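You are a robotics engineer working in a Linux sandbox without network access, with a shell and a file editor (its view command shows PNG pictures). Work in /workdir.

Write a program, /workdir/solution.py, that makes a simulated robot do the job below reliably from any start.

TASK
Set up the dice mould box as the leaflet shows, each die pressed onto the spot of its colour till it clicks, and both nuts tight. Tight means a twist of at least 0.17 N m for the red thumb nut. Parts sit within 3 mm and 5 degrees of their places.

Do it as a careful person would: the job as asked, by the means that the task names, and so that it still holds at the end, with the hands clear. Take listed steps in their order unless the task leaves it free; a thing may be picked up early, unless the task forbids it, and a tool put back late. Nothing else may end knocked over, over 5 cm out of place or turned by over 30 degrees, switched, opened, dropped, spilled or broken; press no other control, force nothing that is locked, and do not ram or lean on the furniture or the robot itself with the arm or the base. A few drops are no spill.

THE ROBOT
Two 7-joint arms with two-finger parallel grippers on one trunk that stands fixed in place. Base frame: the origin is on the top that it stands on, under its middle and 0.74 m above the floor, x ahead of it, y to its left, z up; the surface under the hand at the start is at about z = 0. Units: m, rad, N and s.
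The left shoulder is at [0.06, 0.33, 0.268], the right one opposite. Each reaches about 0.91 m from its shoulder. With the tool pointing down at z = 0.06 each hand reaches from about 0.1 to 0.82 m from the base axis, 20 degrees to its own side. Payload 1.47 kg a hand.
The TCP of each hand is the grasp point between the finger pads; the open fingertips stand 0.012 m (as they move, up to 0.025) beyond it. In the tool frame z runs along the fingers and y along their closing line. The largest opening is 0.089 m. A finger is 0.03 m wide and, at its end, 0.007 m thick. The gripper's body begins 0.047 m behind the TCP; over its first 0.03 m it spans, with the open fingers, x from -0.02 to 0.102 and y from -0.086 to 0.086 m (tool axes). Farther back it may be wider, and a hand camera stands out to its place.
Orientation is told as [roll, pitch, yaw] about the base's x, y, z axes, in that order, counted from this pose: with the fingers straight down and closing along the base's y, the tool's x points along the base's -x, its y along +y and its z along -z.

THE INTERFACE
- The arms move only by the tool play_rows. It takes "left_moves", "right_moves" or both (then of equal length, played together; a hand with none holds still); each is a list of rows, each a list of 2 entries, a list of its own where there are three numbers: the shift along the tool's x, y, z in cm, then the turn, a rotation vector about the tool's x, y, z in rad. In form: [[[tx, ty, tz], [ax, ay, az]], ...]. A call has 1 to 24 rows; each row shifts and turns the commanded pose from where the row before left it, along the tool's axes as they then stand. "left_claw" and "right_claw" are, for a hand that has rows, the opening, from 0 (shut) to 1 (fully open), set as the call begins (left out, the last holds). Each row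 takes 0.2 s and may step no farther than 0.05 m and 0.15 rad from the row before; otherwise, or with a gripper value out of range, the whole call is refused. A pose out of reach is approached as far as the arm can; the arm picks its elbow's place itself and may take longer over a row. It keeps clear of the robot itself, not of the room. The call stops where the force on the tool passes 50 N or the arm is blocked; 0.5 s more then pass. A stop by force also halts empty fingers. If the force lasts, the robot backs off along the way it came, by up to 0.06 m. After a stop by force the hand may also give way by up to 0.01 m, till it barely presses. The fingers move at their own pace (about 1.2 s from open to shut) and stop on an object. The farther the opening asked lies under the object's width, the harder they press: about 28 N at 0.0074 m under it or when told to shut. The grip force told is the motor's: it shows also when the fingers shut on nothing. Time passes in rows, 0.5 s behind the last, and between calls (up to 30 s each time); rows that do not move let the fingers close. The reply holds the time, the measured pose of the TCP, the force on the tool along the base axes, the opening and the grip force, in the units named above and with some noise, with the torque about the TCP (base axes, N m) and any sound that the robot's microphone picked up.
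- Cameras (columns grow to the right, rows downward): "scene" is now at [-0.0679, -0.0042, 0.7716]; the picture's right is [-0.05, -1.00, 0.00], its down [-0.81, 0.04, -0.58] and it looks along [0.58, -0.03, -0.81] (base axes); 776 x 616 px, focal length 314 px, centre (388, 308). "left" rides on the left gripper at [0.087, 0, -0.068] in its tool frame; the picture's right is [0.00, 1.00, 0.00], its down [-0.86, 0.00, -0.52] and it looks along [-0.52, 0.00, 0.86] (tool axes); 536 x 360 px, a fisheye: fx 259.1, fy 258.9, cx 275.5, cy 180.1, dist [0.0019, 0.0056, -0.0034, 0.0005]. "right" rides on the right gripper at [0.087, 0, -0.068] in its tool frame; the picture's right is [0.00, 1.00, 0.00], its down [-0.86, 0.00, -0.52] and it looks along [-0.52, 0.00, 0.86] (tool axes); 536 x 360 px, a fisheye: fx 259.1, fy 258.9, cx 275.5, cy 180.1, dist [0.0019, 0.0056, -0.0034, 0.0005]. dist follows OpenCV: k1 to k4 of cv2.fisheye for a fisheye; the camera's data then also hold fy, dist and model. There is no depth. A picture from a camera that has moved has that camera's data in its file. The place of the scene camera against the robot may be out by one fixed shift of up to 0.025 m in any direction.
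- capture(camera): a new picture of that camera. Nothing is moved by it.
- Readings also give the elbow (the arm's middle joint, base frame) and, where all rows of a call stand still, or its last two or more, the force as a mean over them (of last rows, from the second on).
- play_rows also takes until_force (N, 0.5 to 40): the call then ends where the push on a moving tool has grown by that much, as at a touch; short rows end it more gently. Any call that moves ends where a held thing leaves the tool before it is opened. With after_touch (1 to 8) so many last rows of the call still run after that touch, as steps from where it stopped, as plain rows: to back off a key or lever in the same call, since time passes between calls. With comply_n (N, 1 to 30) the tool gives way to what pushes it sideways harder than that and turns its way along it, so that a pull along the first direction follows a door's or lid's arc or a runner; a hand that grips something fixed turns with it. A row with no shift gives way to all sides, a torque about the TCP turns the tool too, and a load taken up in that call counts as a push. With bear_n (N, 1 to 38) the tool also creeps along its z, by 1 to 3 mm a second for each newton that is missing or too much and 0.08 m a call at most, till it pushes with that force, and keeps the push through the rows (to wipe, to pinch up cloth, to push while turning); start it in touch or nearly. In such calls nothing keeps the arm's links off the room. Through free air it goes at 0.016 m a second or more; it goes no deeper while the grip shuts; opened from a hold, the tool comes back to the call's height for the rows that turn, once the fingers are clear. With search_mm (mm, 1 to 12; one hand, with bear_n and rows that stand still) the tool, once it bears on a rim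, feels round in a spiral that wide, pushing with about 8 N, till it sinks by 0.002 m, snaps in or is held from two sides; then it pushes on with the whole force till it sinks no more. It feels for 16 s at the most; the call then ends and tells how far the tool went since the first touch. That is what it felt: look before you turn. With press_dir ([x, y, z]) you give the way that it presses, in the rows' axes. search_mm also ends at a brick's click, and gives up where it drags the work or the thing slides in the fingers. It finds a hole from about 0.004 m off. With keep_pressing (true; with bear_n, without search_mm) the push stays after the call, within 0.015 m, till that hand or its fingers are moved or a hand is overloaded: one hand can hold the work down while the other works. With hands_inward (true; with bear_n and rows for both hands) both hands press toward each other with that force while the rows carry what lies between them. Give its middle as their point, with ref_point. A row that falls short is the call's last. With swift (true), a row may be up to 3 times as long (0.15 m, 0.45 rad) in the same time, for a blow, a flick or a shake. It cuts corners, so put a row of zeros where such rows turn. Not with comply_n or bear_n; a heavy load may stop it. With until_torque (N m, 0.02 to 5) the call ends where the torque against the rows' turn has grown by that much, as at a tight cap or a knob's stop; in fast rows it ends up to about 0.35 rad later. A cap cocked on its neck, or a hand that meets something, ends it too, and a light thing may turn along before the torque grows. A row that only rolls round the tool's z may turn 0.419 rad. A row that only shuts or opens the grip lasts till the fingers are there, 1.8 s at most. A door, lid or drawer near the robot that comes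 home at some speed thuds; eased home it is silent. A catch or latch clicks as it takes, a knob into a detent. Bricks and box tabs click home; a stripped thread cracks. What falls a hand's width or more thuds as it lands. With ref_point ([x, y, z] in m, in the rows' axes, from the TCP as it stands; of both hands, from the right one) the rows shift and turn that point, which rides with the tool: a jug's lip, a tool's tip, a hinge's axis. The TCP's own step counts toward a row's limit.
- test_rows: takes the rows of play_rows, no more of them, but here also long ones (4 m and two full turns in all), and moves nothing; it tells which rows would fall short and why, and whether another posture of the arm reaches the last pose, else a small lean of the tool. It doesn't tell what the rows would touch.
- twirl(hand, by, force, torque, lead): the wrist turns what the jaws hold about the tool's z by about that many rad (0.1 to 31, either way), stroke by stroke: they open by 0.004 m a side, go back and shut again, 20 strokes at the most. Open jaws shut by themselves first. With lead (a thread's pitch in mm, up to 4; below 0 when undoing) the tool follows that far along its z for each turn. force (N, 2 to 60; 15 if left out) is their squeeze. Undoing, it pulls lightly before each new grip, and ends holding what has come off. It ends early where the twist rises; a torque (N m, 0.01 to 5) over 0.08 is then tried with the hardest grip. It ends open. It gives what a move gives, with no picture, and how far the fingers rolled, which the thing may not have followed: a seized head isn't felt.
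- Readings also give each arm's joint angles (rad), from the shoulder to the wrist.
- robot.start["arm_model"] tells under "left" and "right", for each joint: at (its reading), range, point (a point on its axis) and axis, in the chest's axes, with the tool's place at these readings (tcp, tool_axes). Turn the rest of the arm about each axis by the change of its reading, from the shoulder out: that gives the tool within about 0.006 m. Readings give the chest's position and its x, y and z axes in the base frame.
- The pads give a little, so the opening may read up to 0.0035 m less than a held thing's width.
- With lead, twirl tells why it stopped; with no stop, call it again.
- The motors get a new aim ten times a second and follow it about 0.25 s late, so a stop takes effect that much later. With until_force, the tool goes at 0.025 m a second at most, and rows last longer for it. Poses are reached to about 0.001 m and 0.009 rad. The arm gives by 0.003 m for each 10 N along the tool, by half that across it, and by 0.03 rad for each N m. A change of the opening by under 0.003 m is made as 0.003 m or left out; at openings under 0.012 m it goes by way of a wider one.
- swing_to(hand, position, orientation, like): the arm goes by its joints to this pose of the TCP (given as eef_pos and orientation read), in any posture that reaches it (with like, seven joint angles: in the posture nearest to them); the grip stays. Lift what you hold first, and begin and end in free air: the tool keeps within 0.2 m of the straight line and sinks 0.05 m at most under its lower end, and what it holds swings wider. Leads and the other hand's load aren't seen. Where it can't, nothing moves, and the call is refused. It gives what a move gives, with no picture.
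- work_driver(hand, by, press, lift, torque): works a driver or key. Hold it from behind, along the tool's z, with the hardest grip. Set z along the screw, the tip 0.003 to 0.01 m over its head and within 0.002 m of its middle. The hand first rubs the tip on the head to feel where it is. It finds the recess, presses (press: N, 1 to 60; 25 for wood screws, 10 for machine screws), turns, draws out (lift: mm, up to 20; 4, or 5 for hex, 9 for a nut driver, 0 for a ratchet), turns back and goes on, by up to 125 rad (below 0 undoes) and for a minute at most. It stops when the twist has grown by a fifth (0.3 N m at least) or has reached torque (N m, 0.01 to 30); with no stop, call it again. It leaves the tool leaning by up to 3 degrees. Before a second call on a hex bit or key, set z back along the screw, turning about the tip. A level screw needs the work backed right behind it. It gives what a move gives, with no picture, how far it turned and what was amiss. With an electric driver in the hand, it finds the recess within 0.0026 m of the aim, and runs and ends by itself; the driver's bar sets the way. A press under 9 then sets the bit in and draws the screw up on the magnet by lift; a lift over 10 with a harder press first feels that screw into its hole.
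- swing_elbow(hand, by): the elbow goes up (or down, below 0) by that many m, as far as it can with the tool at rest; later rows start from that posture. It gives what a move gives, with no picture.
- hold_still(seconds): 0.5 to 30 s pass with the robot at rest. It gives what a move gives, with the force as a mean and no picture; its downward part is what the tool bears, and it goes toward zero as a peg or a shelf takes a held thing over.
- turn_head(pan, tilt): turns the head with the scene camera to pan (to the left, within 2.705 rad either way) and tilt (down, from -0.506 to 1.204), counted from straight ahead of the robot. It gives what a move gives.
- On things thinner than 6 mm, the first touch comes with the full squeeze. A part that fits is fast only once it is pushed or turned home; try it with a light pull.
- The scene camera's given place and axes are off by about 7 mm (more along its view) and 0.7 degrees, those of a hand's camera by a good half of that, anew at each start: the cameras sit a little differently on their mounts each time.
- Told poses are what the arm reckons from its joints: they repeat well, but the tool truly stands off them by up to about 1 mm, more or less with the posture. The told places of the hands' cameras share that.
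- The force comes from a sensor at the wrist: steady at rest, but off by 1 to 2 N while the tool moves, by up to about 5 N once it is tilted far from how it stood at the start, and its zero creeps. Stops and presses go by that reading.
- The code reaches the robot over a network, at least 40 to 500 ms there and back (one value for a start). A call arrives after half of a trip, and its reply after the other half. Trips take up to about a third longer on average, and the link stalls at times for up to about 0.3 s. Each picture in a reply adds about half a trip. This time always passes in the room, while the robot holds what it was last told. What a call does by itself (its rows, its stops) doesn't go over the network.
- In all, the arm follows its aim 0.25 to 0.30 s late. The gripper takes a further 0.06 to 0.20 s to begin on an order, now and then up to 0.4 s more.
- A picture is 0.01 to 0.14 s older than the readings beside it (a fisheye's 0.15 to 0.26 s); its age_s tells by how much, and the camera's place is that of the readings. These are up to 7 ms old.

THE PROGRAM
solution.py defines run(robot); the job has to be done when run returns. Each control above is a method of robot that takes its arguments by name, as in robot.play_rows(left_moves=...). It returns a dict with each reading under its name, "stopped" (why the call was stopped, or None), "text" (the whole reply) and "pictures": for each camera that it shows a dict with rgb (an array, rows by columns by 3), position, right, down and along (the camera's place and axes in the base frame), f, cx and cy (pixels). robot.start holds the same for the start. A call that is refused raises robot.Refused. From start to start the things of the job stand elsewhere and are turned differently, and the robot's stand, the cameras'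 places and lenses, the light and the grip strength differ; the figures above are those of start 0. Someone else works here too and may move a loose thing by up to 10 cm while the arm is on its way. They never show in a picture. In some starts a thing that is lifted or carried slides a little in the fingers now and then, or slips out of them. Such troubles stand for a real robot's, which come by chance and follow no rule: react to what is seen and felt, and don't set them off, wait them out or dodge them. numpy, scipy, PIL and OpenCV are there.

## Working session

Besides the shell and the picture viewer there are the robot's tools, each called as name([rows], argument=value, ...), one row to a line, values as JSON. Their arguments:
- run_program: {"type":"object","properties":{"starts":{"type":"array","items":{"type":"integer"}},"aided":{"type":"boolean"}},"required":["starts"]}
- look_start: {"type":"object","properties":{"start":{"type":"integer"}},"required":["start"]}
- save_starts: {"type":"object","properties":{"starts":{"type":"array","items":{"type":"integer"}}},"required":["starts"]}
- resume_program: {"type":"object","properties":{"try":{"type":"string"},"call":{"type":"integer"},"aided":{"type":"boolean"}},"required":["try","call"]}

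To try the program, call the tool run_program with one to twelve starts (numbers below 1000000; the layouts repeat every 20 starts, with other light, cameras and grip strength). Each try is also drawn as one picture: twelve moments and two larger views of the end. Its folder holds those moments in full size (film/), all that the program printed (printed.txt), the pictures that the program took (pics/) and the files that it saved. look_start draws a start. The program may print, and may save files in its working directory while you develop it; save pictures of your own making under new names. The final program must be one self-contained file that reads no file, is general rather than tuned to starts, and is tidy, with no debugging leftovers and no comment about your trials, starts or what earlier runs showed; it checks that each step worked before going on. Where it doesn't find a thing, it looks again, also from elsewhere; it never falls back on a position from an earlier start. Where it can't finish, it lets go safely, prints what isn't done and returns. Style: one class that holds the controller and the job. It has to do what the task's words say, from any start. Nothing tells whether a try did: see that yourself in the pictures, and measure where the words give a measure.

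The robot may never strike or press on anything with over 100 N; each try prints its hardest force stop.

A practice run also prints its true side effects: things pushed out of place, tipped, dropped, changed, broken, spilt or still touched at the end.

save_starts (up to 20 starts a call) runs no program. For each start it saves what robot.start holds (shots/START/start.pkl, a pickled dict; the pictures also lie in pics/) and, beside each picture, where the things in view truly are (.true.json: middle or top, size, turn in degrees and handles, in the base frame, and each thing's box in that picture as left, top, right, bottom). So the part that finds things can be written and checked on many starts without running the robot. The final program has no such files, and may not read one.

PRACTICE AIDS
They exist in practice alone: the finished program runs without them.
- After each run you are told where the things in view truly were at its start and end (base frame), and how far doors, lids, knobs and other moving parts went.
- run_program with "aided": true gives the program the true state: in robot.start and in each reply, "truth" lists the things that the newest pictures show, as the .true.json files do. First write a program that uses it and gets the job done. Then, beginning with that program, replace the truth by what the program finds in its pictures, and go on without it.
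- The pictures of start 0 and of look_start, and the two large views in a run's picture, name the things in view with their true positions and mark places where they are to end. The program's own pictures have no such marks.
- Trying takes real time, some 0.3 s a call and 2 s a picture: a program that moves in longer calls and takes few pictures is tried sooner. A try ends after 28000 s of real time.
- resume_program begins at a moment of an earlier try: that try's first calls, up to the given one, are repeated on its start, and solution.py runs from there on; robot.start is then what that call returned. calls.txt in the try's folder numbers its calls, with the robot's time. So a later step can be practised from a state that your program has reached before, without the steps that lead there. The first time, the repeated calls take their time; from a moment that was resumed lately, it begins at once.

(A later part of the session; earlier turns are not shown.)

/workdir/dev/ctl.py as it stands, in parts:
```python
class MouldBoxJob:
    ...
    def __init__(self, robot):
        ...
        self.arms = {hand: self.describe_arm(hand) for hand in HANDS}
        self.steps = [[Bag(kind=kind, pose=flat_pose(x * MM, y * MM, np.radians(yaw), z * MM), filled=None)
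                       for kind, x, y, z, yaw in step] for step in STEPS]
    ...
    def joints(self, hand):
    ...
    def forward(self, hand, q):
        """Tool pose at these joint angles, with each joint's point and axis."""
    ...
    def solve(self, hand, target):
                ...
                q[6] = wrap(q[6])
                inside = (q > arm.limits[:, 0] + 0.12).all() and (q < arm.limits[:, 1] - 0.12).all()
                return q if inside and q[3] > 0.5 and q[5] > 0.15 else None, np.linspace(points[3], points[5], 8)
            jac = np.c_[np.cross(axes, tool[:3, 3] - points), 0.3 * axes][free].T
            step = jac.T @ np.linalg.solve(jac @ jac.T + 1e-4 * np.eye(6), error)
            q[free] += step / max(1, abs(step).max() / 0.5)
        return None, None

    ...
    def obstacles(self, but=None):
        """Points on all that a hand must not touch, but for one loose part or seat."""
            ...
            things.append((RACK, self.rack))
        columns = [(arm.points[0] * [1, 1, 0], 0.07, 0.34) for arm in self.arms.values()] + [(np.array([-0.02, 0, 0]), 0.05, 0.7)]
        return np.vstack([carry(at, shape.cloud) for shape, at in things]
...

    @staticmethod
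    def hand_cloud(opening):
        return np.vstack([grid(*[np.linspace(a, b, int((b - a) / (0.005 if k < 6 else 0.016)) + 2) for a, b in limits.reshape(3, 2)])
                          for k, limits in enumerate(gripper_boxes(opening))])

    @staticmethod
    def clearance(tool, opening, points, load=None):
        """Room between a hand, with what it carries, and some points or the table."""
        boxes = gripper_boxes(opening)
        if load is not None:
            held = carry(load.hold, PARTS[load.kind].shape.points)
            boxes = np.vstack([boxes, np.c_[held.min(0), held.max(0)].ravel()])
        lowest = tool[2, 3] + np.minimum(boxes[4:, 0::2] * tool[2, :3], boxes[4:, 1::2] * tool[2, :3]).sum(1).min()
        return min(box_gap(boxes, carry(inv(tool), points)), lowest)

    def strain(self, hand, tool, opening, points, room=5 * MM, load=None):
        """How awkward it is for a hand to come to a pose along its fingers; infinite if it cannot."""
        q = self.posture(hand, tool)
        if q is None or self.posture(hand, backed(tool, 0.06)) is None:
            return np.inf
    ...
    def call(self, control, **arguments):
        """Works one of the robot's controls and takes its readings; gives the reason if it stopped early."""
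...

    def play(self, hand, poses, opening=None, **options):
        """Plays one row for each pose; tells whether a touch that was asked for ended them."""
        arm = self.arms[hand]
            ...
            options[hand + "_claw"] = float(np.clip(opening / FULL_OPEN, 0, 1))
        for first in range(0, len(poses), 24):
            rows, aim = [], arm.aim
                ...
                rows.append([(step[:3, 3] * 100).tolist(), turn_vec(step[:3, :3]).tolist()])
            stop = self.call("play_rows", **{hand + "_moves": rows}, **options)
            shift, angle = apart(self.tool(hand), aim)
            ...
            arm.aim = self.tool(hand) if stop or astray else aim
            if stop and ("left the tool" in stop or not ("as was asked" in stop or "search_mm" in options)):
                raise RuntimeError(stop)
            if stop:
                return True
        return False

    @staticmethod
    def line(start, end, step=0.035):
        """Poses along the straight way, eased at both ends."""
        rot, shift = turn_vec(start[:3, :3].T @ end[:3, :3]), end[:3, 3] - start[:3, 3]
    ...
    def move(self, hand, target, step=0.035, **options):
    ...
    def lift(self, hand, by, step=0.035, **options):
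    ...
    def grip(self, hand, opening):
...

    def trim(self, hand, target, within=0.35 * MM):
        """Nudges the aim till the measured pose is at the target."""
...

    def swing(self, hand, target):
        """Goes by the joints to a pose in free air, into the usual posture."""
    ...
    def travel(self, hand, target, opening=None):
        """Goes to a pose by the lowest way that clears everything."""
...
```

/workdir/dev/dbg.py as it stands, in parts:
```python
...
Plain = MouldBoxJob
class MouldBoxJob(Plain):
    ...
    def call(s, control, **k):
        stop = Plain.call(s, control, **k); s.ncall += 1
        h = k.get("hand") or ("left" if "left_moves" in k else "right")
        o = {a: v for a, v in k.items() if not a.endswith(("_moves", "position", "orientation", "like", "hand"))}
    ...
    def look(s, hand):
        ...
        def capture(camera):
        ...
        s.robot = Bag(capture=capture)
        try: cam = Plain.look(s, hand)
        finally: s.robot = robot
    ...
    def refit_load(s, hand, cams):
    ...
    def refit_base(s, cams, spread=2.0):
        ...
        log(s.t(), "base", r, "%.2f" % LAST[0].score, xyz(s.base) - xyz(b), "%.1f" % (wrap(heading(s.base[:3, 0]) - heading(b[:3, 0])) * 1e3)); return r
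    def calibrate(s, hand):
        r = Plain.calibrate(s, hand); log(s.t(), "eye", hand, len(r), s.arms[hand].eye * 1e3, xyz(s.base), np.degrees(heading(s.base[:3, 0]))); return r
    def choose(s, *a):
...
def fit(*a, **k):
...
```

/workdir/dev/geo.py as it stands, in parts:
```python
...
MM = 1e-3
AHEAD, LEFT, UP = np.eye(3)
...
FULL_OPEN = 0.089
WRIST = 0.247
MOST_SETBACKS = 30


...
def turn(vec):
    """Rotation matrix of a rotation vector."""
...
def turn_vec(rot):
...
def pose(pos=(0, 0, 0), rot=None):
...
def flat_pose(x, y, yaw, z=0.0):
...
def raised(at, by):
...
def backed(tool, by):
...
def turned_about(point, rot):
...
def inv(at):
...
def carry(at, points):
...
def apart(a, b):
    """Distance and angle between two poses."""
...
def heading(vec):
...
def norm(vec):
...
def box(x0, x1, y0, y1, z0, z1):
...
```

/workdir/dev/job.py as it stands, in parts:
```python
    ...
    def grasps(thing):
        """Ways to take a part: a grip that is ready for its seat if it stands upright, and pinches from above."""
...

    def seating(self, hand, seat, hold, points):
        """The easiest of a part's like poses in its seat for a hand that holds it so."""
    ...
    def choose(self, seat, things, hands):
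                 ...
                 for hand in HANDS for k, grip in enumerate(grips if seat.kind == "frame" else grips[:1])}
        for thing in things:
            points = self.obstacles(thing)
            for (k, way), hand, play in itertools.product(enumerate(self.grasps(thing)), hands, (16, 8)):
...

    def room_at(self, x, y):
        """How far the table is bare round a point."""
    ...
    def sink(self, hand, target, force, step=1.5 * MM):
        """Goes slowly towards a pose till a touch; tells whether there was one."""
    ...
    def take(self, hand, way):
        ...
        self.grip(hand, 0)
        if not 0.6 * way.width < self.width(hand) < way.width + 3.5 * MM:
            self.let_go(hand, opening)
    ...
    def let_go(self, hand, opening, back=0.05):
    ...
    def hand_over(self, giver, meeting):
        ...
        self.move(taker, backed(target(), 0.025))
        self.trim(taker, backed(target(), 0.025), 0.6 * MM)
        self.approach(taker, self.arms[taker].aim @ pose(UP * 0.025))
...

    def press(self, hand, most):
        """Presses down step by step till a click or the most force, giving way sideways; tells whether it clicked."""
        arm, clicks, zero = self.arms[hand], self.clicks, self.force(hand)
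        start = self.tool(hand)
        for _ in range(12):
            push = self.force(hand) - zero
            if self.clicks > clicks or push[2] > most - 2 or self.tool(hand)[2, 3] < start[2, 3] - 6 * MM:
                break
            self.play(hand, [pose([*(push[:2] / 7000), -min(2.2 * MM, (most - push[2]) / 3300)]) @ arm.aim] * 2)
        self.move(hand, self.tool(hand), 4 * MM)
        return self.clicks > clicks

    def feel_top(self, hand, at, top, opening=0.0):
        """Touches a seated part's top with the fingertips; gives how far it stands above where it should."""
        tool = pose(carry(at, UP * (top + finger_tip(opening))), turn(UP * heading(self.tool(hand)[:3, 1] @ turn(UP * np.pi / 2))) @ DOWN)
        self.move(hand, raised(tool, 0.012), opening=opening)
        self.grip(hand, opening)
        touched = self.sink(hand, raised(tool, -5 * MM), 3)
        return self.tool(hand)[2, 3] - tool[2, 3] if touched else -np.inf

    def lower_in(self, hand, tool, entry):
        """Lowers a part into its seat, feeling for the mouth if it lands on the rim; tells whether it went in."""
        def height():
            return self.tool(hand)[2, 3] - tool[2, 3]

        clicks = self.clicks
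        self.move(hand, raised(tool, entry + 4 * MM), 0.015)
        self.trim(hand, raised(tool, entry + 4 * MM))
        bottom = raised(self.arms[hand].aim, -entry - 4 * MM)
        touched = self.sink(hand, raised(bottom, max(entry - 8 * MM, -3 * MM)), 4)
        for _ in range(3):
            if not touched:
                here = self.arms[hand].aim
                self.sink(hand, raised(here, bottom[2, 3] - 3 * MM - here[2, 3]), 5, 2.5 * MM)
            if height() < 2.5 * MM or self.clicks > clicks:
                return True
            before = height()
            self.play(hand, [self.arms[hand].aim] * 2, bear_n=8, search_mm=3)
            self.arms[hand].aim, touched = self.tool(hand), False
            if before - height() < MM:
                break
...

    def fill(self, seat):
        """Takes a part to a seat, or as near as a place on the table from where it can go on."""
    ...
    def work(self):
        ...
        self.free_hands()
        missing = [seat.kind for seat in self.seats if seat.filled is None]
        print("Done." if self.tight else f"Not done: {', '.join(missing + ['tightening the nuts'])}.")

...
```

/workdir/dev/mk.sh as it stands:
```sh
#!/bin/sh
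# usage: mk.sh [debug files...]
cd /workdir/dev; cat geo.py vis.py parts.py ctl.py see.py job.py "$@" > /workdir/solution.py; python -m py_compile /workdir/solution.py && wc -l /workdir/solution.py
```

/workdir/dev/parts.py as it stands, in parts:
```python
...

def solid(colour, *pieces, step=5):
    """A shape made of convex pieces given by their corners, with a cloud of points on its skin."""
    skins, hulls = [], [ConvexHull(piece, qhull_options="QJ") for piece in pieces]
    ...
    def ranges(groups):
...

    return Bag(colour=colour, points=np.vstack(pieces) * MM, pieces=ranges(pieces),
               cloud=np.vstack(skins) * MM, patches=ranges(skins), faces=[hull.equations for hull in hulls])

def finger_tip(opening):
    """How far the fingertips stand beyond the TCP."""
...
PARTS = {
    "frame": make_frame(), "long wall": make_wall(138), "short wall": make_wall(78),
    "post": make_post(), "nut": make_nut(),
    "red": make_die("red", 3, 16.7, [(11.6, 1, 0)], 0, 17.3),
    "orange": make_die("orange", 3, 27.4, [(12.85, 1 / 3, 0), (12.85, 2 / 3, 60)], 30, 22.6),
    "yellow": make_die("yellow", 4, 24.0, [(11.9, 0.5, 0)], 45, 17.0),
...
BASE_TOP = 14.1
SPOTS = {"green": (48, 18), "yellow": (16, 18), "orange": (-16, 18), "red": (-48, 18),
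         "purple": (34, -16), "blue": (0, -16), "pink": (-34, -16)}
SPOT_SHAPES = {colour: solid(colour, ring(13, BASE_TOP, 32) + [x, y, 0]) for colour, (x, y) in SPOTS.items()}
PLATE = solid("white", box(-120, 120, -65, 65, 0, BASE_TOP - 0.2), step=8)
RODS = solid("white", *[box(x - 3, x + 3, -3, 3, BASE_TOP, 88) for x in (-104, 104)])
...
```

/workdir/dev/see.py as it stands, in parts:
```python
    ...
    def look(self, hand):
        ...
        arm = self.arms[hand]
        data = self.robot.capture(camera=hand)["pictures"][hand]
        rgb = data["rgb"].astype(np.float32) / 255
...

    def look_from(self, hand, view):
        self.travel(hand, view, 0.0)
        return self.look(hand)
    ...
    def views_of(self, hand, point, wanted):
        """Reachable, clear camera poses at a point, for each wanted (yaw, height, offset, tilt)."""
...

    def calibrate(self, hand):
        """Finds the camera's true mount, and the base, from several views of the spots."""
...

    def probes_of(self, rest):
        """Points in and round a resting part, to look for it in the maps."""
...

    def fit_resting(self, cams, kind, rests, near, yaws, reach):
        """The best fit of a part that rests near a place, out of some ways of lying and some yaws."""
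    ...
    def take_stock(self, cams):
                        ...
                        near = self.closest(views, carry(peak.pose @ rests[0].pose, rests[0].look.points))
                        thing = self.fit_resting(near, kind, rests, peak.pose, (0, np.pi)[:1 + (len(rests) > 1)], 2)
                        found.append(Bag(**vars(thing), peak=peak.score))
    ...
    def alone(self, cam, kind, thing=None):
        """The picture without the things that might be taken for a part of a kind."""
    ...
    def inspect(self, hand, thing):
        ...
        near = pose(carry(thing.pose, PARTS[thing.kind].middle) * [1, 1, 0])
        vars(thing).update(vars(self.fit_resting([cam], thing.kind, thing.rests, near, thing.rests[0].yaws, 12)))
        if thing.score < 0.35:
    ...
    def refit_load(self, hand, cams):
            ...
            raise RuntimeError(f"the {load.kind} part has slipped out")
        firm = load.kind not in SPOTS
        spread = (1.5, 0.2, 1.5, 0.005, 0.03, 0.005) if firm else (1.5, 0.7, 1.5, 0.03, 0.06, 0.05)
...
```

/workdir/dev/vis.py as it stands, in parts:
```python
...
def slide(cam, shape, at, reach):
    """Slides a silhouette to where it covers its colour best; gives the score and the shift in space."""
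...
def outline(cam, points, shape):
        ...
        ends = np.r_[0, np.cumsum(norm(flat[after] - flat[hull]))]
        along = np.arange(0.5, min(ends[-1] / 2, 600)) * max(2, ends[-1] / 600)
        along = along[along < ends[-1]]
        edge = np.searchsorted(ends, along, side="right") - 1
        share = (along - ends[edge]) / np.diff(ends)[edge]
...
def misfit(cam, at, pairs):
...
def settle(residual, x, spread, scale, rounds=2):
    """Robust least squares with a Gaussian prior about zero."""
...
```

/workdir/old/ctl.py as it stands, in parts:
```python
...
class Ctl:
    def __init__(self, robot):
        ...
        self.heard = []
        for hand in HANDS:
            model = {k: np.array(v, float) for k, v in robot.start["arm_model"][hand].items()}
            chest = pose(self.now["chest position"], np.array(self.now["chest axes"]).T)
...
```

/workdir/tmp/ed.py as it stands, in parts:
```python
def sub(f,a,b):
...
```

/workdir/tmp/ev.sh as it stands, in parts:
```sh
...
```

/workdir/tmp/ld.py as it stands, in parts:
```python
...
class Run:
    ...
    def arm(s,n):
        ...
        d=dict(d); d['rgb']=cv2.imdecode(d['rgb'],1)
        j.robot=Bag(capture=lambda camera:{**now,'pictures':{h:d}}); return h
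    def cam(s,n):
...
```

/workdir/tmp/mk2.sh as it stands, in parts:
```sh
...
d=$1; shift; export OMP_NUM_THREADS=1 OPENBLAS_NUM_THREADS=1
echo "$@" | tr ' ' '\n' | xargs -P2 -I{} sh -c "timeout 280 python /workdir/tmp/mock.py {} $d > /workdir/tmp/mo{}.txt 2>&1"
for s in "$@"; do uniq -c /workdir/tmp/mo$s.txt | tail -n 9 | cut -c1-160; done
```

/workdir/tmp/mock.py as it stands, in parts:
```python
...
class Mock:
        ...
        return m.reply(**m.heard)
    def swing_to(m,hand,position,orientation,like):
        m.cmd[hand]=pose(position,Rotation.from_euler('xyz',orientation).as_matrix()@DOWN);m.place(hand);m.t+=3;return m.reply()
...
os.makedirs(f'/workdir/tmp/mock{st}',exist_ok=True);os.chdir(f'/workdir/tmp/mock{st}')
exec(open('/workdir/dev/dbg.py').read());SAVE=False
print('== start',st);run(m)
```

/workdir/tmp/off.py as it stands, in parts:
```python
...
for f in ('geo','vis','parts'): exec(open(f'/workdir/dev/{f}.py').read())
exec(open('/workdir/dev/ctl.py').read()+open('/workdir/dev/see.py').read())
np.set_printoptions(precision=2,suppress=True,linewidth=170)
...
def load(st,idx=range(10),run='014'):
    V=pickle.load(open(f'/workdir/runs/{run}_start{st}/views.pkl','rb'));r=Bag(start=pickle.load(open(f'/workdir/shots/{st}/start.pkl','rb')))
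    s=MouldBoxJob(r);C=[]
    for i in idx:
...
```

```bash
cd /workdir; cat > tmp/e1.py <<'EOF'
exec(open('/workdir/tmp/ed.py').read())
# --- vision
sub('vis','''        along = np.arange(0.5, min(ends[-1] / 2, 600)) * max(2, ends[-1] / 600)
        along = along[along < ends[-1]]
''','''        spacing = max(shape.spacing, ends[-1] / 600)
        along = np.arange(spacing / 2, ends[-1], spacing)
''')
sub('parts','''def solid(colour, *pieces, step=5):
    """A shape made of convex pieces given by their corners, with a cloud of points on its skin."""''','''def solid(colour, *pieces, step=5, spacing=2):
    """A shape made of convex pieces given by their corners, with a cloud of points on its skin.

    step: the cloud's mesh. spacing: how many pixels apart its outline is probed in a picture."""''')
sub('parts','pieces=ranges(pieces),\n','pieces=ranges(pieces), spacing=spacing,\n')
sub('parts','PLATE = solid("white", box(-120, 120, -65, 65, 0, BASE_TOP - 0.2), step=8)','PLATE = solid("white", box(-119.4, 119.4, -64.4, 64.4, 0.6, BASE_TOP - 0.2), step=8, spacing=10)')
sub('see','''        data = self.robot.capture(camera=hand)''','''        self.call("hold_still", seconds=0.5)
        data = self.robot.capture(camera=hand)''')
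cut('see','    def calibrate(self, hand):','    def probes_of','''    def calibrate(self, hand, far):
        """Finds the camera's true mount, and the base, from near views of the spots and some far ones."""
        wanted = [(0, 0.2, (0, 0), (0, 0)), (-0.8, 0.15, (-0.03, 0.03), (0.25, 0)), (-1.7, 0.13, (-0.02, -0.02), (0, 0)),
                  (0, 0.12, (-0.03, 0), (0, 0.25)), (0.8, 0.15, (-0.03, -0.03), (-0.25, 0)), (1.7, 0.13, (-0.02, 0.02), (0, 0))]
        near = [self.look_from(hand, view, 0.06) for view in self.views_of(hand, self.base[:3, 3], wanted)]
        spots, cams, views = list(SPOT_SHAPES.values()), [], []
        for cam in near + [cam for cam in far if cam.hand == hand]:
            shift = np.median([slide(cam, spot, self.base, 30)[1] for spot in spots], 0)
            found = fit([cam], spots, pose(shift) @ self.base, (8, 8, 8, 0.02, 0.02, 0.08), reaches=(9, 6, 4, 3, 2))
            if found.score > 0.5 and found.seen > 0.4:
                cams.append(cam)
                views.append(Bag(**{key: np.vstack([getattr(p, key) for p in found.pairs]) for key in ("place", "normal", "edge")}))
        if len(cams) < 4:
            raise RuntimeError("the spots of the base cannot be seen well")

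        def base(x):
            return self.base @ flat_pose(x[7], x[8], x[9], x[10])

        def residual(x):
            sways = [pose(s[:3]) @ turned_about(cam.tool[:3, 3], turn(s[3:])) for cam, s in zip(cams, x[11:].reshape(-1, 6))]
            return np.concatenate([misfit(self.mounted(cam, x[:7]), s @ base(x), v) for cam, v, s in zip(cams, views, sways)])

        spread = np.r_[[0.01] * 3, [0.02] * 3, 0.005, 0.03, 0.03, 0.1, 0.4 * MM, ([0.4 * MM] * 3 + [0.002] * 3) * len(cams)]
        x = np.zeros(len(spread))
        for scale in (20, 5, 1.5, 0.8):
            x = settle(residual, x, spread, scale)
        self.arms[hand].eye = x[:7]
        self.base = base(x * (np.arange(len(x)) != 10))
        return near

''')
sub('see','''    def look_from(self, hand, view):
        self.travel(hand, view, 0.0)''','''    def look_from(self, hand, view, opening=0.0):
        self.travel(hand, view, opening)''')
sub('job','''        for hand in HANDS:
            cams += self.calibrate(hand)''','''        for hand in HANDS:
            cams += self.calibrate(hand, cams)''')
cut('see','    def fit_resting(','    @staticmethod\n    def closest','''    def fit_resting(self, cams, kind, rests, near, yaws, reach, count):
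        """The best fit of a part that rests near a place; so many ways of lying are tried with either end ahead."""
        tries = []
        for rest, yaw in itertools.product(rests, yaws):
            spot = near @ flat_pose(0, 0, yaw)
            slid = [slide(cam, rest.look, spot @ rest.pose, reach) for cam in cams]
            tries.append(Bag(score=sum(score for score, _ in slid), rest=rest, yaw=yaw,
                             spot=pose(np.median([shift for _, shift in slid], 0)) @ spot))
        tries.sort(key=lambda t: -t.score)
        fits = []
        for sign in (1, -1):
            for t in [t for t in tries if sign * np.cos(t.yaw - tries[0].yaw) > 0][:count]:
                axes = pose(carry(t.spot @ t.rest.pose, PARTS[kind].middle), t.spot[:3, :3])
                found = fit(cams, [t.rest.look], t.spot @ t.rest.pose, t.rest.spread, axes, (5, 3, 2, 2))
                fits.append(Bag(kind=kind, pose=found.pose, score=found.score, rests=rests))
        return max(fits, key=lambda f: f.score)

''')
sub('see','(0, np.pi)[:1 + (len(rests) > 1)], 2)','(0, np.pi)[:1 + (len(rests) > 1)], 2, 3)')
sub('see','thing.rests[0].yaws, 12)))','thing.rests[0].yaws, 12, 4 + len(thing.rests))))')
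cut('see','        firm = load.kind not in SPOTS',None,'''        across, tilt = (0.7, 0.04) if load.kind in SPOTS else (0.2, 0.005)
        cams, axes = [self.alone(cam, load.kind) for cam in cams], tool @ pose(UP * 0.017)
        snug, slid = (fit(cams, [PARTS[load.kind].shape], tool @ load.hold, spread, axes, reaches) for spread, reaches in (
            ((1.5, across, 0.1 if len(cams) == 1 else 1.5, tilt, 0.05, tilt), (6, 3, 2)),
            ((4, across, 6, tilt, 0.3, tilt), (14, 9, 5, 3, 2))))
        found = slid if slid.score > snug.score + 0.15 or (abs(snug.x[0]) > 3 * MM and slid.score > snug.score - 0.05) else snug
        if found.score > 0.25:
            load.hold = inv(tool) @ found.pose
        return found
''')
# --- control
sub('ctl','''                inside = (q > arm.limits[:, 0] + 0.12).all() and (q < arm.limits[:, 1] - 0.12).all()
                return q if inside and q[3] > 0.5 and q[5] > 0.15 else None, np.linspace(points[3], points[5], 8)
''','''                inside = (q > arm.limits[:, 0] + 0.12).all() and (q < arm.limits[:, 1] - 0.12).all()
                forearm = np.linspace(points[3], points[5], 8)
                clear = all(norm(forearm[:, :2] - foot[:2]).min() > room
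                            for foot, room in ((self.arms[OTHER[hand]].points[0], 0.2), (MAST, 0.11)))
                return q if inside and clear and q[3] > 0.5 and q[5] > 0.15 else None, forearm
''')
sub('ctl','[(np.array([-0.02, 0, 0]), 0.05, 0.7)]','[(MAST, 0.06, 0.7)]')
sub('geo','WRIST = 0.247\n','WRIST = 0.247\nMAST = np.array([-0.025, 0, 0])\n')
cut('ctl','        for first in range(0, len(poses), 24):','            stop = self.call("play_rows"','''        while poses:
            rows, aim = [], arm.aim
            for target in poses[:24]:
                step, aim = inv(aim) @ target, target
                rows.append([(step[:3, 3] * 100).tolist(), turn_vec(step[:3, :3]).tolist()])
''')
sub('ctl','''            if stop:
                return True
        return False
''','''            if stop:
                return True
            if astray and shift > 0.02:
                raise RuntimeError("the arm falls short of its way")
            poses = (self.line(arm.aim, poses[24]) if astray and poses[24:] else poses[24:25]) + poses[25:]
        return False
''')
cut('ctl','    def trim(','    def swing(','''    def trim(self, hand, target):
        """Nudges the aim till the measured pose is at the target."""
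        for within in (0.4 * MM, 0.6 * MM, 0.9 * MM):
            tool, aim = self.tool(hand), self.arms[hand].aim
            off, rot = target[:3, 3] - tool[:3, 3], turn_vec(target[:3, :3] @ tool[:3, :3].T)
            if norm(off * [1, 1, 0.4]) < within and norm(rot) < 0.01:
                break
            self.move(hand, pose(aim[:3, 3] + 0.6 * off, turn(0.6 * rot) @ aim[:3, :3]))

''')
# --- job
sub('job','self.trim(taker, backed(target(), 0.025), 0.6 * MM)','self.trim(taker, backed(target(), 0.025))')
cut('job','    def press(','    def fill(','''    def press(self, hand, most):
        """Pushes straight down, step by step, till a click or the most force; the arm's give is allowed for."""
        arm, clicks, zero, start = self.arms[hand], self.clicks, self.force(hand), self.tool(hand)
        tool, points, axes = self.forward(hand, self.joints(hand))
        jac = np.c_[np.cross(axes, tool[:3, 3] - points), axes]
        give = JOINT_GIVE * jac[:, 2] @ jac + np.r_[TOOL_GIVE * UP, 0, 0, 0]
        for _ in range(10):
            push = self.force(hand) - zero
            if self.clicks > clicks or push[2] > most - 2 or self.tool(hand)[2, 3] < start[2, 3] - 6 * MM:
                break
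            step = -min(7, most - push[2]) * give + np.r_[1.5 * TOOL_GIVE * push[:2], 0, 0, 0, 0]
            if self.play(hand, [pose(arm.aim[:3, 3] + step[:3], turn(step[3:]) @ arm.aim[:3, :3])] * 2, expect="blocked"):
                break
        self.move(hand, pose(self.tool(hand)[:3, 3], start[:3, :3]), 6 * MM)

    def feel_top(self, hand, top, opening=0.0):
        """Touches a seated part's top with the fingertips; gives how far it stands above where it should."""
        tool = tool_down(top + UP * finger_tip(opening), heading(self.tool(hand)[:3, 1]) - np.pi / 2)
        self.move(hand, raised(tool, 0.012), opening=opening)
        self.grip(hand, opening)
        touched = self.sink(hand, raised(tool, -5 * MM), 3)
        return self.tool(hand)[2, 3] - tool[2, 3] if touched else -np.inf

    def lower_in(self, hand, tool, entry):
        """Lowers a part into its seat, feeling for the mouth if it lands on the rim; tells whether it went in."""
        def height():
            return self.tool(hand)[2, 3] - tool[2, 3]

        clicks = self.clicks
        if self.move(hand, raised(tool, entry + 5 * MM), 4 * MM, until_force=5):
            return False
        self.trim(hand, raised(tool, entry + 5 * MM))
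        bottom = raised(self.arms[hand].aim, -entry - 5 * MM)
        touched = self.sink(hand, raised(bottom, max(entry - 8 * MM, -3 * MM)), 4)
        for _ in range(3):
            if not touched:
                here = self.arms[hand].aim
                self.sink(hand, raised(here, bottom[2, 3] - 3 * MM - here[2, 3]), 5, 2.5 * MM)
            before = height()
            if before < 3.3 * MM or self.clicks > clicks:
                return True
            held = self.play(hand, [self.arms[hand].aim] * 2, expect="", bear_n=8, search_mm=3)
            self.arms[hand].aim, touched = self.tool(hand), False
            if before - height() < MM:
                return held and before < 4.5 * MM
        return height() < 3.3 * MM or self.clicks > clicks

    def put_in(self, hand, seat):
        """Sets the load into its seat, and makes sure that it is home."""
        part, load, clicks = PARTS[seat.kind], self.arms[hand].load, self.clicks
        goal = self.seating(hand, seat, load.hold, self.obstacles()).goal
        hover = 0.045 if seat.kind in SPOTS else part.entry + 0.018
        self.travel(hand, raised(self.base @ goal @ inv(load.hold), hover))
        for _ in range(3):
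            cam = self.look(hand)
            if not self.refit_base([cam]):
                raise RuntimeError("the base is not where it was")
            self.refit_load(hand, [cam])
            if self.lower_in(hand, self.base @ goal @ inv(load.hold), part.entry):
                break
            self.move(hand, raised(self.base @ goal @ inv(load.hold), hover), 0.015)
        else:
            raise RuntimeError(f"the {seat.kind} part does not go into its seat")
        if seat.kind in SPOTS and self.clicks == clicks:
            self.press(hand, 20)
        top = np.r_[(self.tool(hand) @ load.hold)[:2, 3], goal[2, 3] + part.shape.points[:, 2].max()]
        self.let_go(hand, max(load.width + 6 * MM, 12 * MM), 0.035)
        if seat.kind == "frame":
            self.lift(hand, 0.05)
            found = fit([self.look(hand)], [part.shape], self.base @ goal, (2, 2, 2, 0.03, 0.03, 0.03))
            home = found.score > 0.3 and norm(found.x[:3]) < 3 * MM and norm(found.x[3:]) < 0.04
        elif seat.kind in SPOTS:
            for force in (36, 42, 46):
                home = self.clicks > clicks or abs(self.feel_top(hand, top)) < 3.3 * MM
                if self.clicks > clicks or not home:
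                    break
                self.press(hand, force)
            seat.doubtful = self.clicks == clicks
        else:
            home = abs(self.feel_top(hand, top, 12 * MM * (seat.kind == "nut"))) < 2.5 * MM
        self.lift(hand, 0.03)
        if not home:
            raise RuntimeError(f"the {seat.kind} part is not home")
        seat.filled = goal

''')
sub('geo','MOST_SETBACKS = 30','JOINT_GIVE, TOOL_GIVE = 1.05e-3, 0.16e-3\nMOST_SETBACKS = 30')
sub('ctl','''    def play(self, hand, poses, opening=None, **options):
        """Plays one row for each pose; tells whether a touch that was asked for ended them."""''','''    def play(self, hand, poses, opening=None, expect="as was asked", **options):
        """Plays one row for each pose; tells whether they ended early, for a reason with the words expected."""''')
sub('ctl','''or not ("as was asked" in stop or "search_mm" in options)):''','''or expect not in stop):''')
sub('ctl','z * MM), filled=None)','z * MM), filled=None, doubtful=False)')
# rough grips
sub('job','''    def seating(self''','''    @staticmethod
    def rough_grasps(thing):
        """Ways to take a small part anyhow, only to bring it to a better place."""
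        part, ways = PARTS[thing.kind], []
        cloud, middle = carry(thing.pose, part.shape.cloud), carry(thing.pose, part.middle)
        floor = cloud[:, 2].min()
        for yaw, lean in itertools.product(np.arange(16) * np.pi / 8, (0, 0.35, -0.35, 0.65, -0.65)):
            tool = pose(middle, turn(UP * yaw) @ turn(LEFT * lean) @ DOWN) @ pose(-AHEAD * 14 * MM * lean)
            local = carry(inv(tool), cloud)
            sides = local[abs(local[:, 0]) < 15 * MM, 1]
            width, lowest = np.ptp(sides), tool[2, 3] - 15 * MM * abs(np.sin(lean))
            depth = min(5 * MM, (lowest - floor - MM) / np.cos(lean))
            tool = tool @ pose([0, sides.min() + width / 2, depth - finger_tip(width)])
            if width < 0.05 and depth > 0:
                ways.append(Bag(kind=thing.kind, tool=tool, hold=inv(tool) @ thing.pose, width=width, ready=False,
                                upright=True, cost=4 + abs(lean) + 100 * width))
        return ways

    def seating(self''')
cut('job','        for thing in things:\n            points = self.obstacles(thing)','    def room_at','''        for grasps in (self.grasps, self.rough_grasps)[:1 + (norm(PARTS[seat.kind].shape.points).max() < 0.06)]:
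            for thing in things if min((way.cost for way in ways), default=np.inf) > 13 else ():
                points = self.obstacles(thing)
                for (k, way), hand, play in itertools.product(enumerate(grasps(thing)), hands, (16, 8)):
                    onward = reach.get((hand, k), reach[hand, 0]) if way.ready else 3 + reach[OTHER[hand], 0]
                    shift, angle = apart(self.tool(hand), way.tool)
                    cost = way.cost + onward + 0.5 * (play < 16) + shift + 0.25 * angle + 2 * max(0.4 - thing.score, 0)
                    cost += self.strain(hand, way.tool, way.width + play * MM, points)
                    cost += sum(0.6 + (apart(tool, way.tool)[1] < 0.2) for tool in self.misses if apart(tool, way.tool)[0] < 0.02)
                    ways.append(Bag(**{**vars(way), "cost": cost}, thing=thing, hand=hand, opening=way.width + play * MM))
        best = min(ways, key=lambda way: way.cost, default=None)
        if best is None or best.cost > 35:
            raise RuntimeError(f"no {seat.kind} part is in reach")
        return best

''')
sub('job','if not 0.6 * way.width < self.width(hand) < way.width + 3.5 * MM:','if not 0.6 * min(way.width, 0.02 if way.upright else 1) < self.width(hand) < way.width + 3.5 * MM:')
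sub('job','''        missing = [seat.kind for seat in self.seats if seat.filled is None]
        print("Done." if self.tight else f"Not done: {', '.join(missing + ['tightening the nuts'])}.")''','''        missing = [f"the {seat.kind} part" for seat in self.seats if seat.filled is None]
        missing += [f"the click of the {seat.kind} die" for seat in self.seats if seat.doubtful]
        missing += ["tightening the nuts"] * (not self.tight)
        print(f"Not done: {', '.join(missing)}." if missing else "Done.")''')
sub('dbg','''    def calibrate(s, hand):
        r = Plain.calibrate(s, hand)''','''    def calibrate(s, hand, far):
        r = Plain.calibrate(s, hand, far)''')
sub('dbg','''        try: cam = Plain.look(s, hand)''','''        s.robot.hold_still = robot.hold_still; s.robot.Refused = robot.Refused
        try: cam = Plain.look(s, hand)''')
sub('dbg','''        h = k.get("hand")''','''        if control == "hold_still" and "heard" not in s.now: return stop
        h = k.get("hand")''')
EOF
python tmp/e1.py; sed -i 's/^    def swing_to(m,hand/    def hold_still(m,seconds): m.t+=seconds; return m.reply()\n&/' tmp/mock.py; sed -i "s/^exec(open('\/workdir\/dev\/ctl.py').read()+open/exec(open('\/workdir\/dev\/ctl.py').read()+open/" tmp/off.py; sed -i "s/    s=MouldBoxJob(r);C=\[\]/    s=MouldBoxJob(r);C=[];r.hold_still=lambda seconds:s.now/" tmp/off.py; sed -i "s/j.robot=Bag(capture=/j.robot=Bag(hold_still=lambda seconds:now,capture=/" tmp/ld.py; sh dev/mk.sh dbg.py; time sh tmp/mk2.sh 0 18 0
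```

```text
1518 /workdir/solution.py
      1 == start 18
      1 Setback: the green part is not home
      4 Setback: no green part is in reach
      1 Not done: the green part, the yellow part, the orange part, the red part, the purple part, the blue part, the pink part, the post part, the post part, t
      1 t=420 calls=352 pics=99 cpu=72
      1 == start 0
      1 Setback: the green part is not home
      4 Setback: no green part is in reach
      1 Not done: the green part, the yellow part, the orange part, the red part, the purple part, the blue part, the pink part, the post part, the post part, t
      1 t=406 calls=343 pics=98 cpu=66
real	1m14.010s
user	2m17.060s
sys	0m1.438s
```

```bash
cd /workdir; grep -v 'pic \|stock' tmp/mock0/log.txt | sed -n '/put_in/,/not home/p' | head -40 | cut -c1-170; grep 'choose\|set_down\|meeting' tmp/mock18/log.txt | head
```

```text
  96  136.7   put_in left green
  97  140.4     . play_ l 15  [493.9 -30.7 102.8] F [0 0 0] w21.7   
  99  140.9     base True 0.93 [-0.1 -0.3 -0. ] 0.9
  99  140.9     load green 1 0.98 seen 0.79 [ 0.4  0.  -0.  -1.2 -6.1 -2.3] truth 
  99  140.9     lower_in left  0.005
 100  143.8       . play_ l 11 force=5 [493.4 -30.7  67.8] F [0 0 0] w21.7   
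 101  146.1       . play_ l 9 force=4 [493.4 -30.7  57.8] F [0 0 0] w21.7 changed by as much as was asked  
 101  146.1       lower_in -> True
 101  146.1     press left 20
 102  147.2       . play_ l 2  [491.7 -29.3  62.9] F [ 0.   0.  31.6] w21.7   
 103  148.3       . play_ l 2  [491.7 -29.3  62.9] F [0 0 0] w21.7   
 104  149.5     . play_ l 1 _claw=0.31 [491.7 -29.3  62.9] F [0 0 0] w27.7   
 105  150.8     . play_ l 3  [491.6 -29.2  97.9] F [0 0 0] w27.7   
 105  150.8     feel_top left 
 106  152.0       . play_ l 1 _claw=0 [492.1 -29.6  89. ] F [0 0 0] w0.0   
 107  153.2       . play_ l 1 _claw=0 [492.1 -29.6  89. ] F [0 0 0] w0.0   
 108  155.1       . play_ l 12 force=3 [492.1 -29.6  82.1] F [0. 0. 0.] w0.0 changed by as much as was asked  
 108  155.1       feel_top -> 0.005066790667801704
 109  156.2     . play_ l 2  [492.1 -29.6 112.1] F [0 0 0] w0.0   
 109  156.2     !! put_in the green part is not home
  75   95.9   choose green right False 12.2 [117.3 225.3  28.8] open 52
  78  101.8   choose green right False 11.3 [117.5 224.9  29.4] open 52
  81  107.5   set_down right
  85  117.2   choose green right False 3.4 [197.2 208.9  26.6] open 34
  88  120.9   choose green right False 3.1 [196.5 208.8  26.7] open 34
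  91  126.6   meeting ('1.9', array([290. , 224.8,  43.7]), array([ 0. ,  0.7, -0.7])) cpu 1.7
```

```bash
cd /workdir; sed -i "s/^exec(open('\/workdir\/dev\/dbg.py').read());SAVE=False/&;JOINT_GIVE=0;TOOL_GIVE=1\/3300/" tmp/mock.py; sed -i 's/timeout 280/timeout 560/' tmp/mk2.sh; time sh tmp/mk2.sh 0 18 0; grep '!!' tmp/mock18/log.txt tmp/mock0/log.txt | head -20
```

```text
      1 == start 18
      1 Done.
      1 t=1356 calls=662 pics=83 cpu=48
      1 == start 0
      1 Done.
      1 t=1245 calls=606 pics=78 cpu=33
real	0m48.850s
user	1m18.981s
sys	0m1.328s
```

run_program(starts=[0,5,11,18,3,14], aided=true)

```text
start 0: the program ran to its end; ended at 1558 s after 805 calls; force stops 0; side effects: none; picture: runs/018_start0/film.png
truly, at the start (base frame, m): mould base middle [0.526, 0.01, 0.044], turned -150.0 degrees; grooved post middle [0.364, 0.166, 0.029], turned 78.0 degrees; grooved post middle [0.596, 0.255, 0.029], turned -12.0 degrees; grooved post middle [0.338, 0.214, 0.029], turned 29.0 degrees; grooved post middle [0.541, 0.184, 0.029], turned -93.0 degrees; long acrylic wall middle [0.433, 0.275, 0.03], turned 89.0 degrees; long acrylic wall middle [0.489, 0.274, 0.03], turned 89.0 degrees; short acrylic wall middle [0.436, 0.41, 0.03], turned 89.0 degrees; short acrylic wall middle [0.492, 0.409, 0.03], turned 89.0 degrees; clamp frame middle [0.435, -0.3, 0.005], turned 88.0 degrees; red four-sided die middle [0.336, -0.128, 0.006], turned 6.0 degrees; orange six-sided die middle [0.613, -0.339, 0.01], turned -174.0 degrees; yellow eight-sided die middle [0.528, -0.232, 0.009], turned 177.0 degrees; green ten-sided die middle [0.664, -0.368, 0.01], turned -130.0 degrees; pink percentile die middle [0.552, -0.325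, 0.01], turned -15.0 degrees; blue twelve-sided die middle [0.566, -0.173, 0.01], turned 177.0 degrees
truly, at the end (base frame, m): mould base middle [0.524, 0.009, 0.044], turned -150.0 degrees; grooved post middle [0.437, 0.01, 0.036], turned 30.0 degrees; grooved post middle [0.48, -0.069, 0.036], turned 30.0 degrees; grooved post middle [0.566, 0.085, 0.036], turned -150.0 degrees; grooved post middle [0.624, 0.015, 0.027], turned 30.0 degrees; long acrylic wall middle [0.544, -0.032, 0.043], turned 30.0 degrees; long acrylic wall middle [0.583, -0.154, 0.002], turned 89.0 degrees; short acrylic wall middle [0.435, 0.41, 0.03], turned 89.0 degrees; short acrylic wall middle [0.268, 0.44, 0.002], turned 42.0 degrees; clamp frame middle [0.435, -0.3, 0.005], turned 88.0 degrees; red four-sided die middle [0.573, 0.017, 0.03], turned 41.0 degrees; orange six-sided die middle [0.547, 0.001, 0.035], turned -138.0 degrees; yellow eight-sided die middle [0.519, -0.015, 0.033], turned -124.0 degrees; green ten-sided die middle [0.491, -0.031, 0.033], turned -157.0 degrees; pink percentile die middle [0.545, 0.039, 0.033], turned -57.0 degrees; blue twelve-sided die middle [0.516, 0.022, 0.033], turned 96.0 degrees
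Setback: stopped in row 9 (left hand): the held thing left the tool; the commanded pose is now the measured one
Setback: stopped in row 5 (left hand): the held thing left the tool; the commanded pose is now the measured one
Setback: the long wall part does not go into its seat
Setback: the long wall part is not home
Setback: the long wall part does not go into its seat
Not done: the long wall part, the long wall part, the short wall part, the short wall part, the frame part, the nut part, the nut part, tightening the nuts.
t=1558 calls=805 pics=136 cpu=125

start 5: the simulator could not run this start; take another

start 11: the program ran to its end; ended at 1193 s after 595 calls; force stops 0; side effects: mb wall3 is still touched; picture: runs/018_start11/film.png
truly, at the start (base frame, m): mould base middle [0.552, -0.134, 0.044], turned -35.0 degrees; grooved post middle [0.353, 0.013, 0.029], turned 111.0 degrees; grooved post middle [0.361, 0.072, 0.029], turned 137.0 degrees; grooved post middle [0.542, 0.366, 0.029], turned 22.0 degrees; grooved post middle [0.572, 0.262, 0.029], turned 5.0 degrees; long acrylic wall middle [0.452, 0.15, 0.03], turned 90.0 degrees; long acrylic wall middle [0.508, 0.15, 0.03], turned 90.0 degrees; short acrylic wall middle [0.452, 0.285, 0.03], turned 90.0 degrees; short acrylic wall middle [0.508, 0.285, 0.03], turned 90.0 degrees; clamp frame middle [0.43, -0.39, 0.005], turned 90.0 degrees; red four-sided die middle [0.366, -0.15, 0.006], turned -11.0 degrees; orange six-sided die middle [0.62, -0.49, 0.01], turned -74.0 degrees; yellow eight-sided die middle [0.609, -0.33, 0.009], turned -127.0 degrees; green ten-sided die middle [0.459, -0.557, 0.01], turned -41.0 degrees; pink percentile die middle [0.248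, -0.319, 0.01], turned -79.0 degrees; blue twelve-sided die middle [0.327, -0.231, 0.01], turned 129.0 degrees
truly, at the end (base frame, m): mould base middle [0.547, -0.134, 0.044], turned -35.0 degrees; grooved post middle [0.634, -0.141, 0.036], turned 145.0 degrees; grooved post middle [0.583, -0.214, 0.036], turned 145.0 degrees; grooved post middle [0.512, -0.054, 0.036], turned -35.0 degrees; grooved post middle [0.46, -0.127, 0.036], turned -35.0 degrees; long acrylic wall middle [0.572, -0.097, 0.039], turned 145.0 degrees; long acrylic wall middle [0.523, -0.171, 0.039], turned 145.0 degrees; short acrylic wall middle [0.449, 0.285, 0.03], turned 90.0 degrees; short acrylic wall middle [0.489, 0.393, 0.104], turned 119.0 degrees; clamp frame middle [0.43, -0.39, 0.005], turned 90.0 degrees; red four-sided die middle [0.52, -0.092, 0.03], turned -150.0 degrees; orange six-sided die middle [0.545, -0.11, 0.035], turned 155.0 degrees; yellow eight-sided die middle [0.571, -0.128, 0.033], turned -99.0 degrees; green ten-sided die middle [0.597, -0.147, 0.033], turned -77.0 degrees; pink percentile die middle [0.51, -0.127, 0.033], turned -171.0 degrees; blue twelve-sided die middle [0.538, -0.147, 0.033], turned 32.0 degrees
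Setback: the fingers did not get the green part
Setback: stopped in row 19 (left hand): the arm was blocked; the commanded pose is now the measured one
Setback: stopped in row 2 (left hand): the arm was blocked (forearm on something outside); the commanded pose is now the measured one
Setback: stopped in row 2 (left hand): the arm was blocked (forearm on something outside); the commanded pose is now the measured one
Setback: stopped in row 3 (left hand): the arm was blocked; the commanded pose is now the measured one
.py", line 1502, in method
    r = getattr(Plain, name)(s, *a, **k)
  File "solution.py", line 1405, in free_hands
    self.move(hand, backed(arm.aim, 0.04), 0.015)
    ~~~~~~~~~^^^^^^^^^^^^^^^^^^^^^^^^^^^^^^^^^^^^
  File "solution.py", line 681, in move
    return self.play(hand, self.line(self.arms[hand].aim, target, step), **options)
           ~~~~~~~~~^^^^^^^^^^^^^^^^^^^^^^^^^^^^^^^^^^^^^^^^^^^^^^^^^^^^^^^^^^^^^^^
  File "solution.py", line 665, in play
    raise RuntimeError(stop)
RuntimeError: stopped in row 2 (left hand): the arm was blocked; the commanded pose is now the measured one

t=1193 calls=595 pics=78 cpu=111

start 18: the simulator could not run this start; take another

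start 3: the simulator could not run this start; take another

start 14: the program ran to its end; ended at 677 s after 346 calls; force stops 0; side effects: none; picture: runs/018_start14/film.png
truly, at the start (base frame, m): mould base middle [0.495, 0.087, 0.044], turned -120.0 degrees; grooved post middle [0.649, 0.404, 0.029], turned -160.0 degrees; grooved post middle [0.394, 0.272, 0.029], turned 149.0 degrees; grooved post middle [0.609, 0.261, 0.029], turned 52.0 degrees; grooved post middle [0.338, 0.36, 0.029], turned 179.0 degrees; long acrylic wall middle [0.452, 0.35, 0.03], turned 90.0 degrees; long acrylic wall middle [0.508, 0.35, 0.03], turned 90.0 degrees; short acrylic wall middle [0.452, 0.485, 0.03], turned 90.0 degrees; short acrylic wall middle [0.508, 0.485, 0.03], turned 90.0 degrees; clamp frame middle [0.43, -0.19, 0.005], turned 90.0 degrees; red four-sided die middle [0.548, -0.368, 0.006], turned -43.0 degrees; orange six-sided die middle [0.653, -0.024, 0.01], turned 10.0 degrees; yellow eight-sided die middle [0.54, -0.099, 0.009], turned 29.0 degrees; green ten-sided die middle [0.621, -0.203, 0.01], turned 172.0 degrees; pink percentile die middle [0.646, 0.061, 0.01], turned 107.0 degrees; blue twelve-sided die middle [0.348, -0.129, 0.01], turned -179.0 degrees
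truly, at the end (base frame, m): mould base middle [0.494, 0.087, 0.044], turned -121.0 degrees; grooved post middle [0.649, 0.404, 0.029], turned -160.0 degrees; grooved post middle [0.394, 0.272, 0.029], turned 149.0 degrees; grooved post middle [0.609, 0.261, 0.029], turned 52.0 degrees; grooved post middle [0.338, 0.36, 0.029], turned 179.0 degrees; long acrylic wall middle [0.452, 0.35, 0.03], turned 90.0 degrees; long acrylic wall middle [0.508, 0.35, 0.03], turned 90.0 degrees; short acrylic wall middle [0.452, 0.485, 0.03], turned 90.0 degrees; short acrylic wall middle [0.508, 0.485, 0.03], turned 90.0 degrees; clamp frame middle [0.43, -0.19, 0.005], turned 90.0 degrees; red four-sided die middle [0.548, -0.368, 0.006], turned -43.0 degrees; orange six-sided die middle [0.541, 0.118, 0.024], turned -41.0 degrees; yellow eight-sided die middle [0.502, 0.064, 0.033], turned -94.0 degrees; green ten-sided die middle [0.486, 0.037, 0.033], turned -98.0 degrees; pink percentile die middle [0.646, 0.061, 0.01], turned 107.0 degrees; blue twelve-sided die middle [0.348, -0.129, 0.01], turned -179.0 degrees
Setback: the orange part is not home
Setback: the orange part is not where it was
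Setback: the orange part is not where it was
Setback: the orange part is not where it was
Setback: the fingers met something
Not done: the orange part, the red part, the purple part, the blue part, the pink part, the post part, the post part, the post part, the post part, the long wall part, the long wall part, the short wall part, the short wall part, the frame part, the nut part, the nut part, the click of the orange die, tightening the nuts.
t=677 calls=346 pics=78 cpu=104
```

```bash
cd /workdir; ls runs | tail -8; ls runs/018_start5 2>/dev/null; sh tmp/ev.sh 018_start14 'put_in\|base \|load\|feel\|lower\|!!\|inspect\|choose\|press' | head -60
```

```text
016_start5
017_start18
018_start0
018_start11
018_start14
018_start18
018_start3
018_start5
log.txt
pics
printed.txt
solution.py
views0.pkl
 76 125.9 base True 0.84 [ 0.3 -0.3 -0. ] -3.5
 76 125.9 choose green right False 3.8 [ 602.2 -200.4 26.4] open 34
 79 147.2 inspect green 0.82 [-0.8 0.4 -0. ] truth [ 0.1 -0.6 -0.5]
 79 147.2 choose green right False 3.2 [ 601.3 -200.3 26.8] open 34
 85 163.2 load green 1 0.87 seen 0.60 [ 1.1 -0. 0.1 43.1 35.8 9.8] truth [ 0.4 -0.3 -1.6]
 89 172.9 load green 2 0.63 seen 0.75 [-0.5 0. 0.4 12.9 -9.4 -4.3] truth [ 0.4 -0.5 -0.7]
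 99 197.0 put_in left green
 102 201.9 base True 0.88 [0. 0. 0.] -0.6
 102 201.9 load green 1 0.54 seen 0.73 [ 0.7 0.1 0. 10.5 -17.1 -9. ] truth [-0.5 -0.1 -0.3]
 102 201.9 lower_in left 0.005
 104 208.6 lower_in -> True
 104 208.6 press left 20
 110 217.0 choose yellow left False 4.4 [ 549.4 -118.3 26.7] open 34
 113 221.5 inspect yellow 0.60 [-0.3 0.5 0.1] truth [-0.1 0.7 0.3]
 113 221.5 choose yellow left False 4.0 [ 548.9 -117.9 26.6] open 34
 120 238.1 load yellow 1 0.74 seen 0.57 [ -0.1 0.1 -0. -27.9 -2.9 33.1] truth [-0.2 -0.8 0. ]
 124 244.7 load yellow 2 0.63 seen 0.75 [-0.2 0.3 -0.1 -9.2 3.6 3.2] truth [-0.4 -0.6 -0.1]
 133 263.6 put_in right yellow
 137 272.5 base True 0.93 [-0.7 -0. 0. ] 1.8
 137 272.5 load yellow 1 0.52 seen 0.56 [ 0.1 0.3 0. -2.7 9.7 -3.4] truth [ 0.7 -0.4 1. ]
 137 272.5 lower_in right 0.005
 141 281.5 lower_in -> True
 141 281.5 press right 20
 147 289.8 choose orange left False 4.5 [650.3 -2.6 26.5] open 34
 151 300.9 inspect orange 0.75 [-0.3 0.4 0.4] truth [-0.1 -0.2 -1. ]
 151 300.9 choose orange left False 3.3 [649.6 -2.2 26.8] open 34
 157 313.7 load orange 1 0.83 seen 0.70 [-0.1 0. 0. -9.7 -6.4 3.3] truth [-0.1 -0.3 -0.2]
 161 321.3 load orange 2 0.60 seen 0.81 [ 0.1 0. -0.1 2.7 5.2 -1.7] truth [-0.1 -0.3 -0.4]
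 171 342.7 put_in right orange
 174 347.9 base True 0.89 [0.1 0.1 0. ] -1.5
 174 347.9 load orange 1 0.76 seen 0.88 [-3.2 -0.5 4. -6.7 41.5 7. ] truth [2.6 2. 4.1]
 174 347.9 lower_in right 0.005
 177 355.4 lower_in -> True
 177 355.4 press right 20
 184 366.1 feel_top right 
 187 372.2 feel_top -> -inf
 188 373.6 !! put_in the orange part is not home
 188 373.6 !! fill the orange part is not home
 223 433.4 base True 0.77 [0.5 0. 0. ] -2.0
 223 433.4 choose orange left True 1.3 [545. 121.8 45.9] open 39
 226 444.1 inspect orange 0.26 [ 2.3 1.2 -0.1] truth [-6.3 -5. 3.1]
 226 444.1 !! fill the orange part is not where it was
 260 499.6 base True 0.76 [0.2 0.2 0. ] -0.1
 260 499.6 choose orange right True 2.0 [544.8 122.4 45.9] open 39
 263 511.1 inspect orange 0.23 [ 2.2 -0.7 -0. ] truth [-6. -3.6 3.1]
 263 511.1 !! fill the orange part is not where it was
 297 569.9 base True 0.77 [0. 0.2 0. ] -0.5
 297 569.9 choose orange right True 3.0 [545.2 122. 45.9] open 39
 301 583.7 inspect orange 0.31 [-0.1 1.9 -0. ] truth [-4.1 -5.9 3. ]
 301 583.7 !! fill the orange part is not where it was
 336 646.5 base True 0.75 [ 0.1 -0.1 0. ] 0.9
 336 646.5 choose orange left True 3.8 [545.4 121.8 45.9] open 39
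 340 660.2 inspect orange 0.36 [0.8 0.4 0.1] truth [-5.2 -4.2 3. ]
 340 660.2 choose orange left True 2.6 [546.2 122.2 45.9] open 39
 343 667.4 !! fill the fingers met something
```

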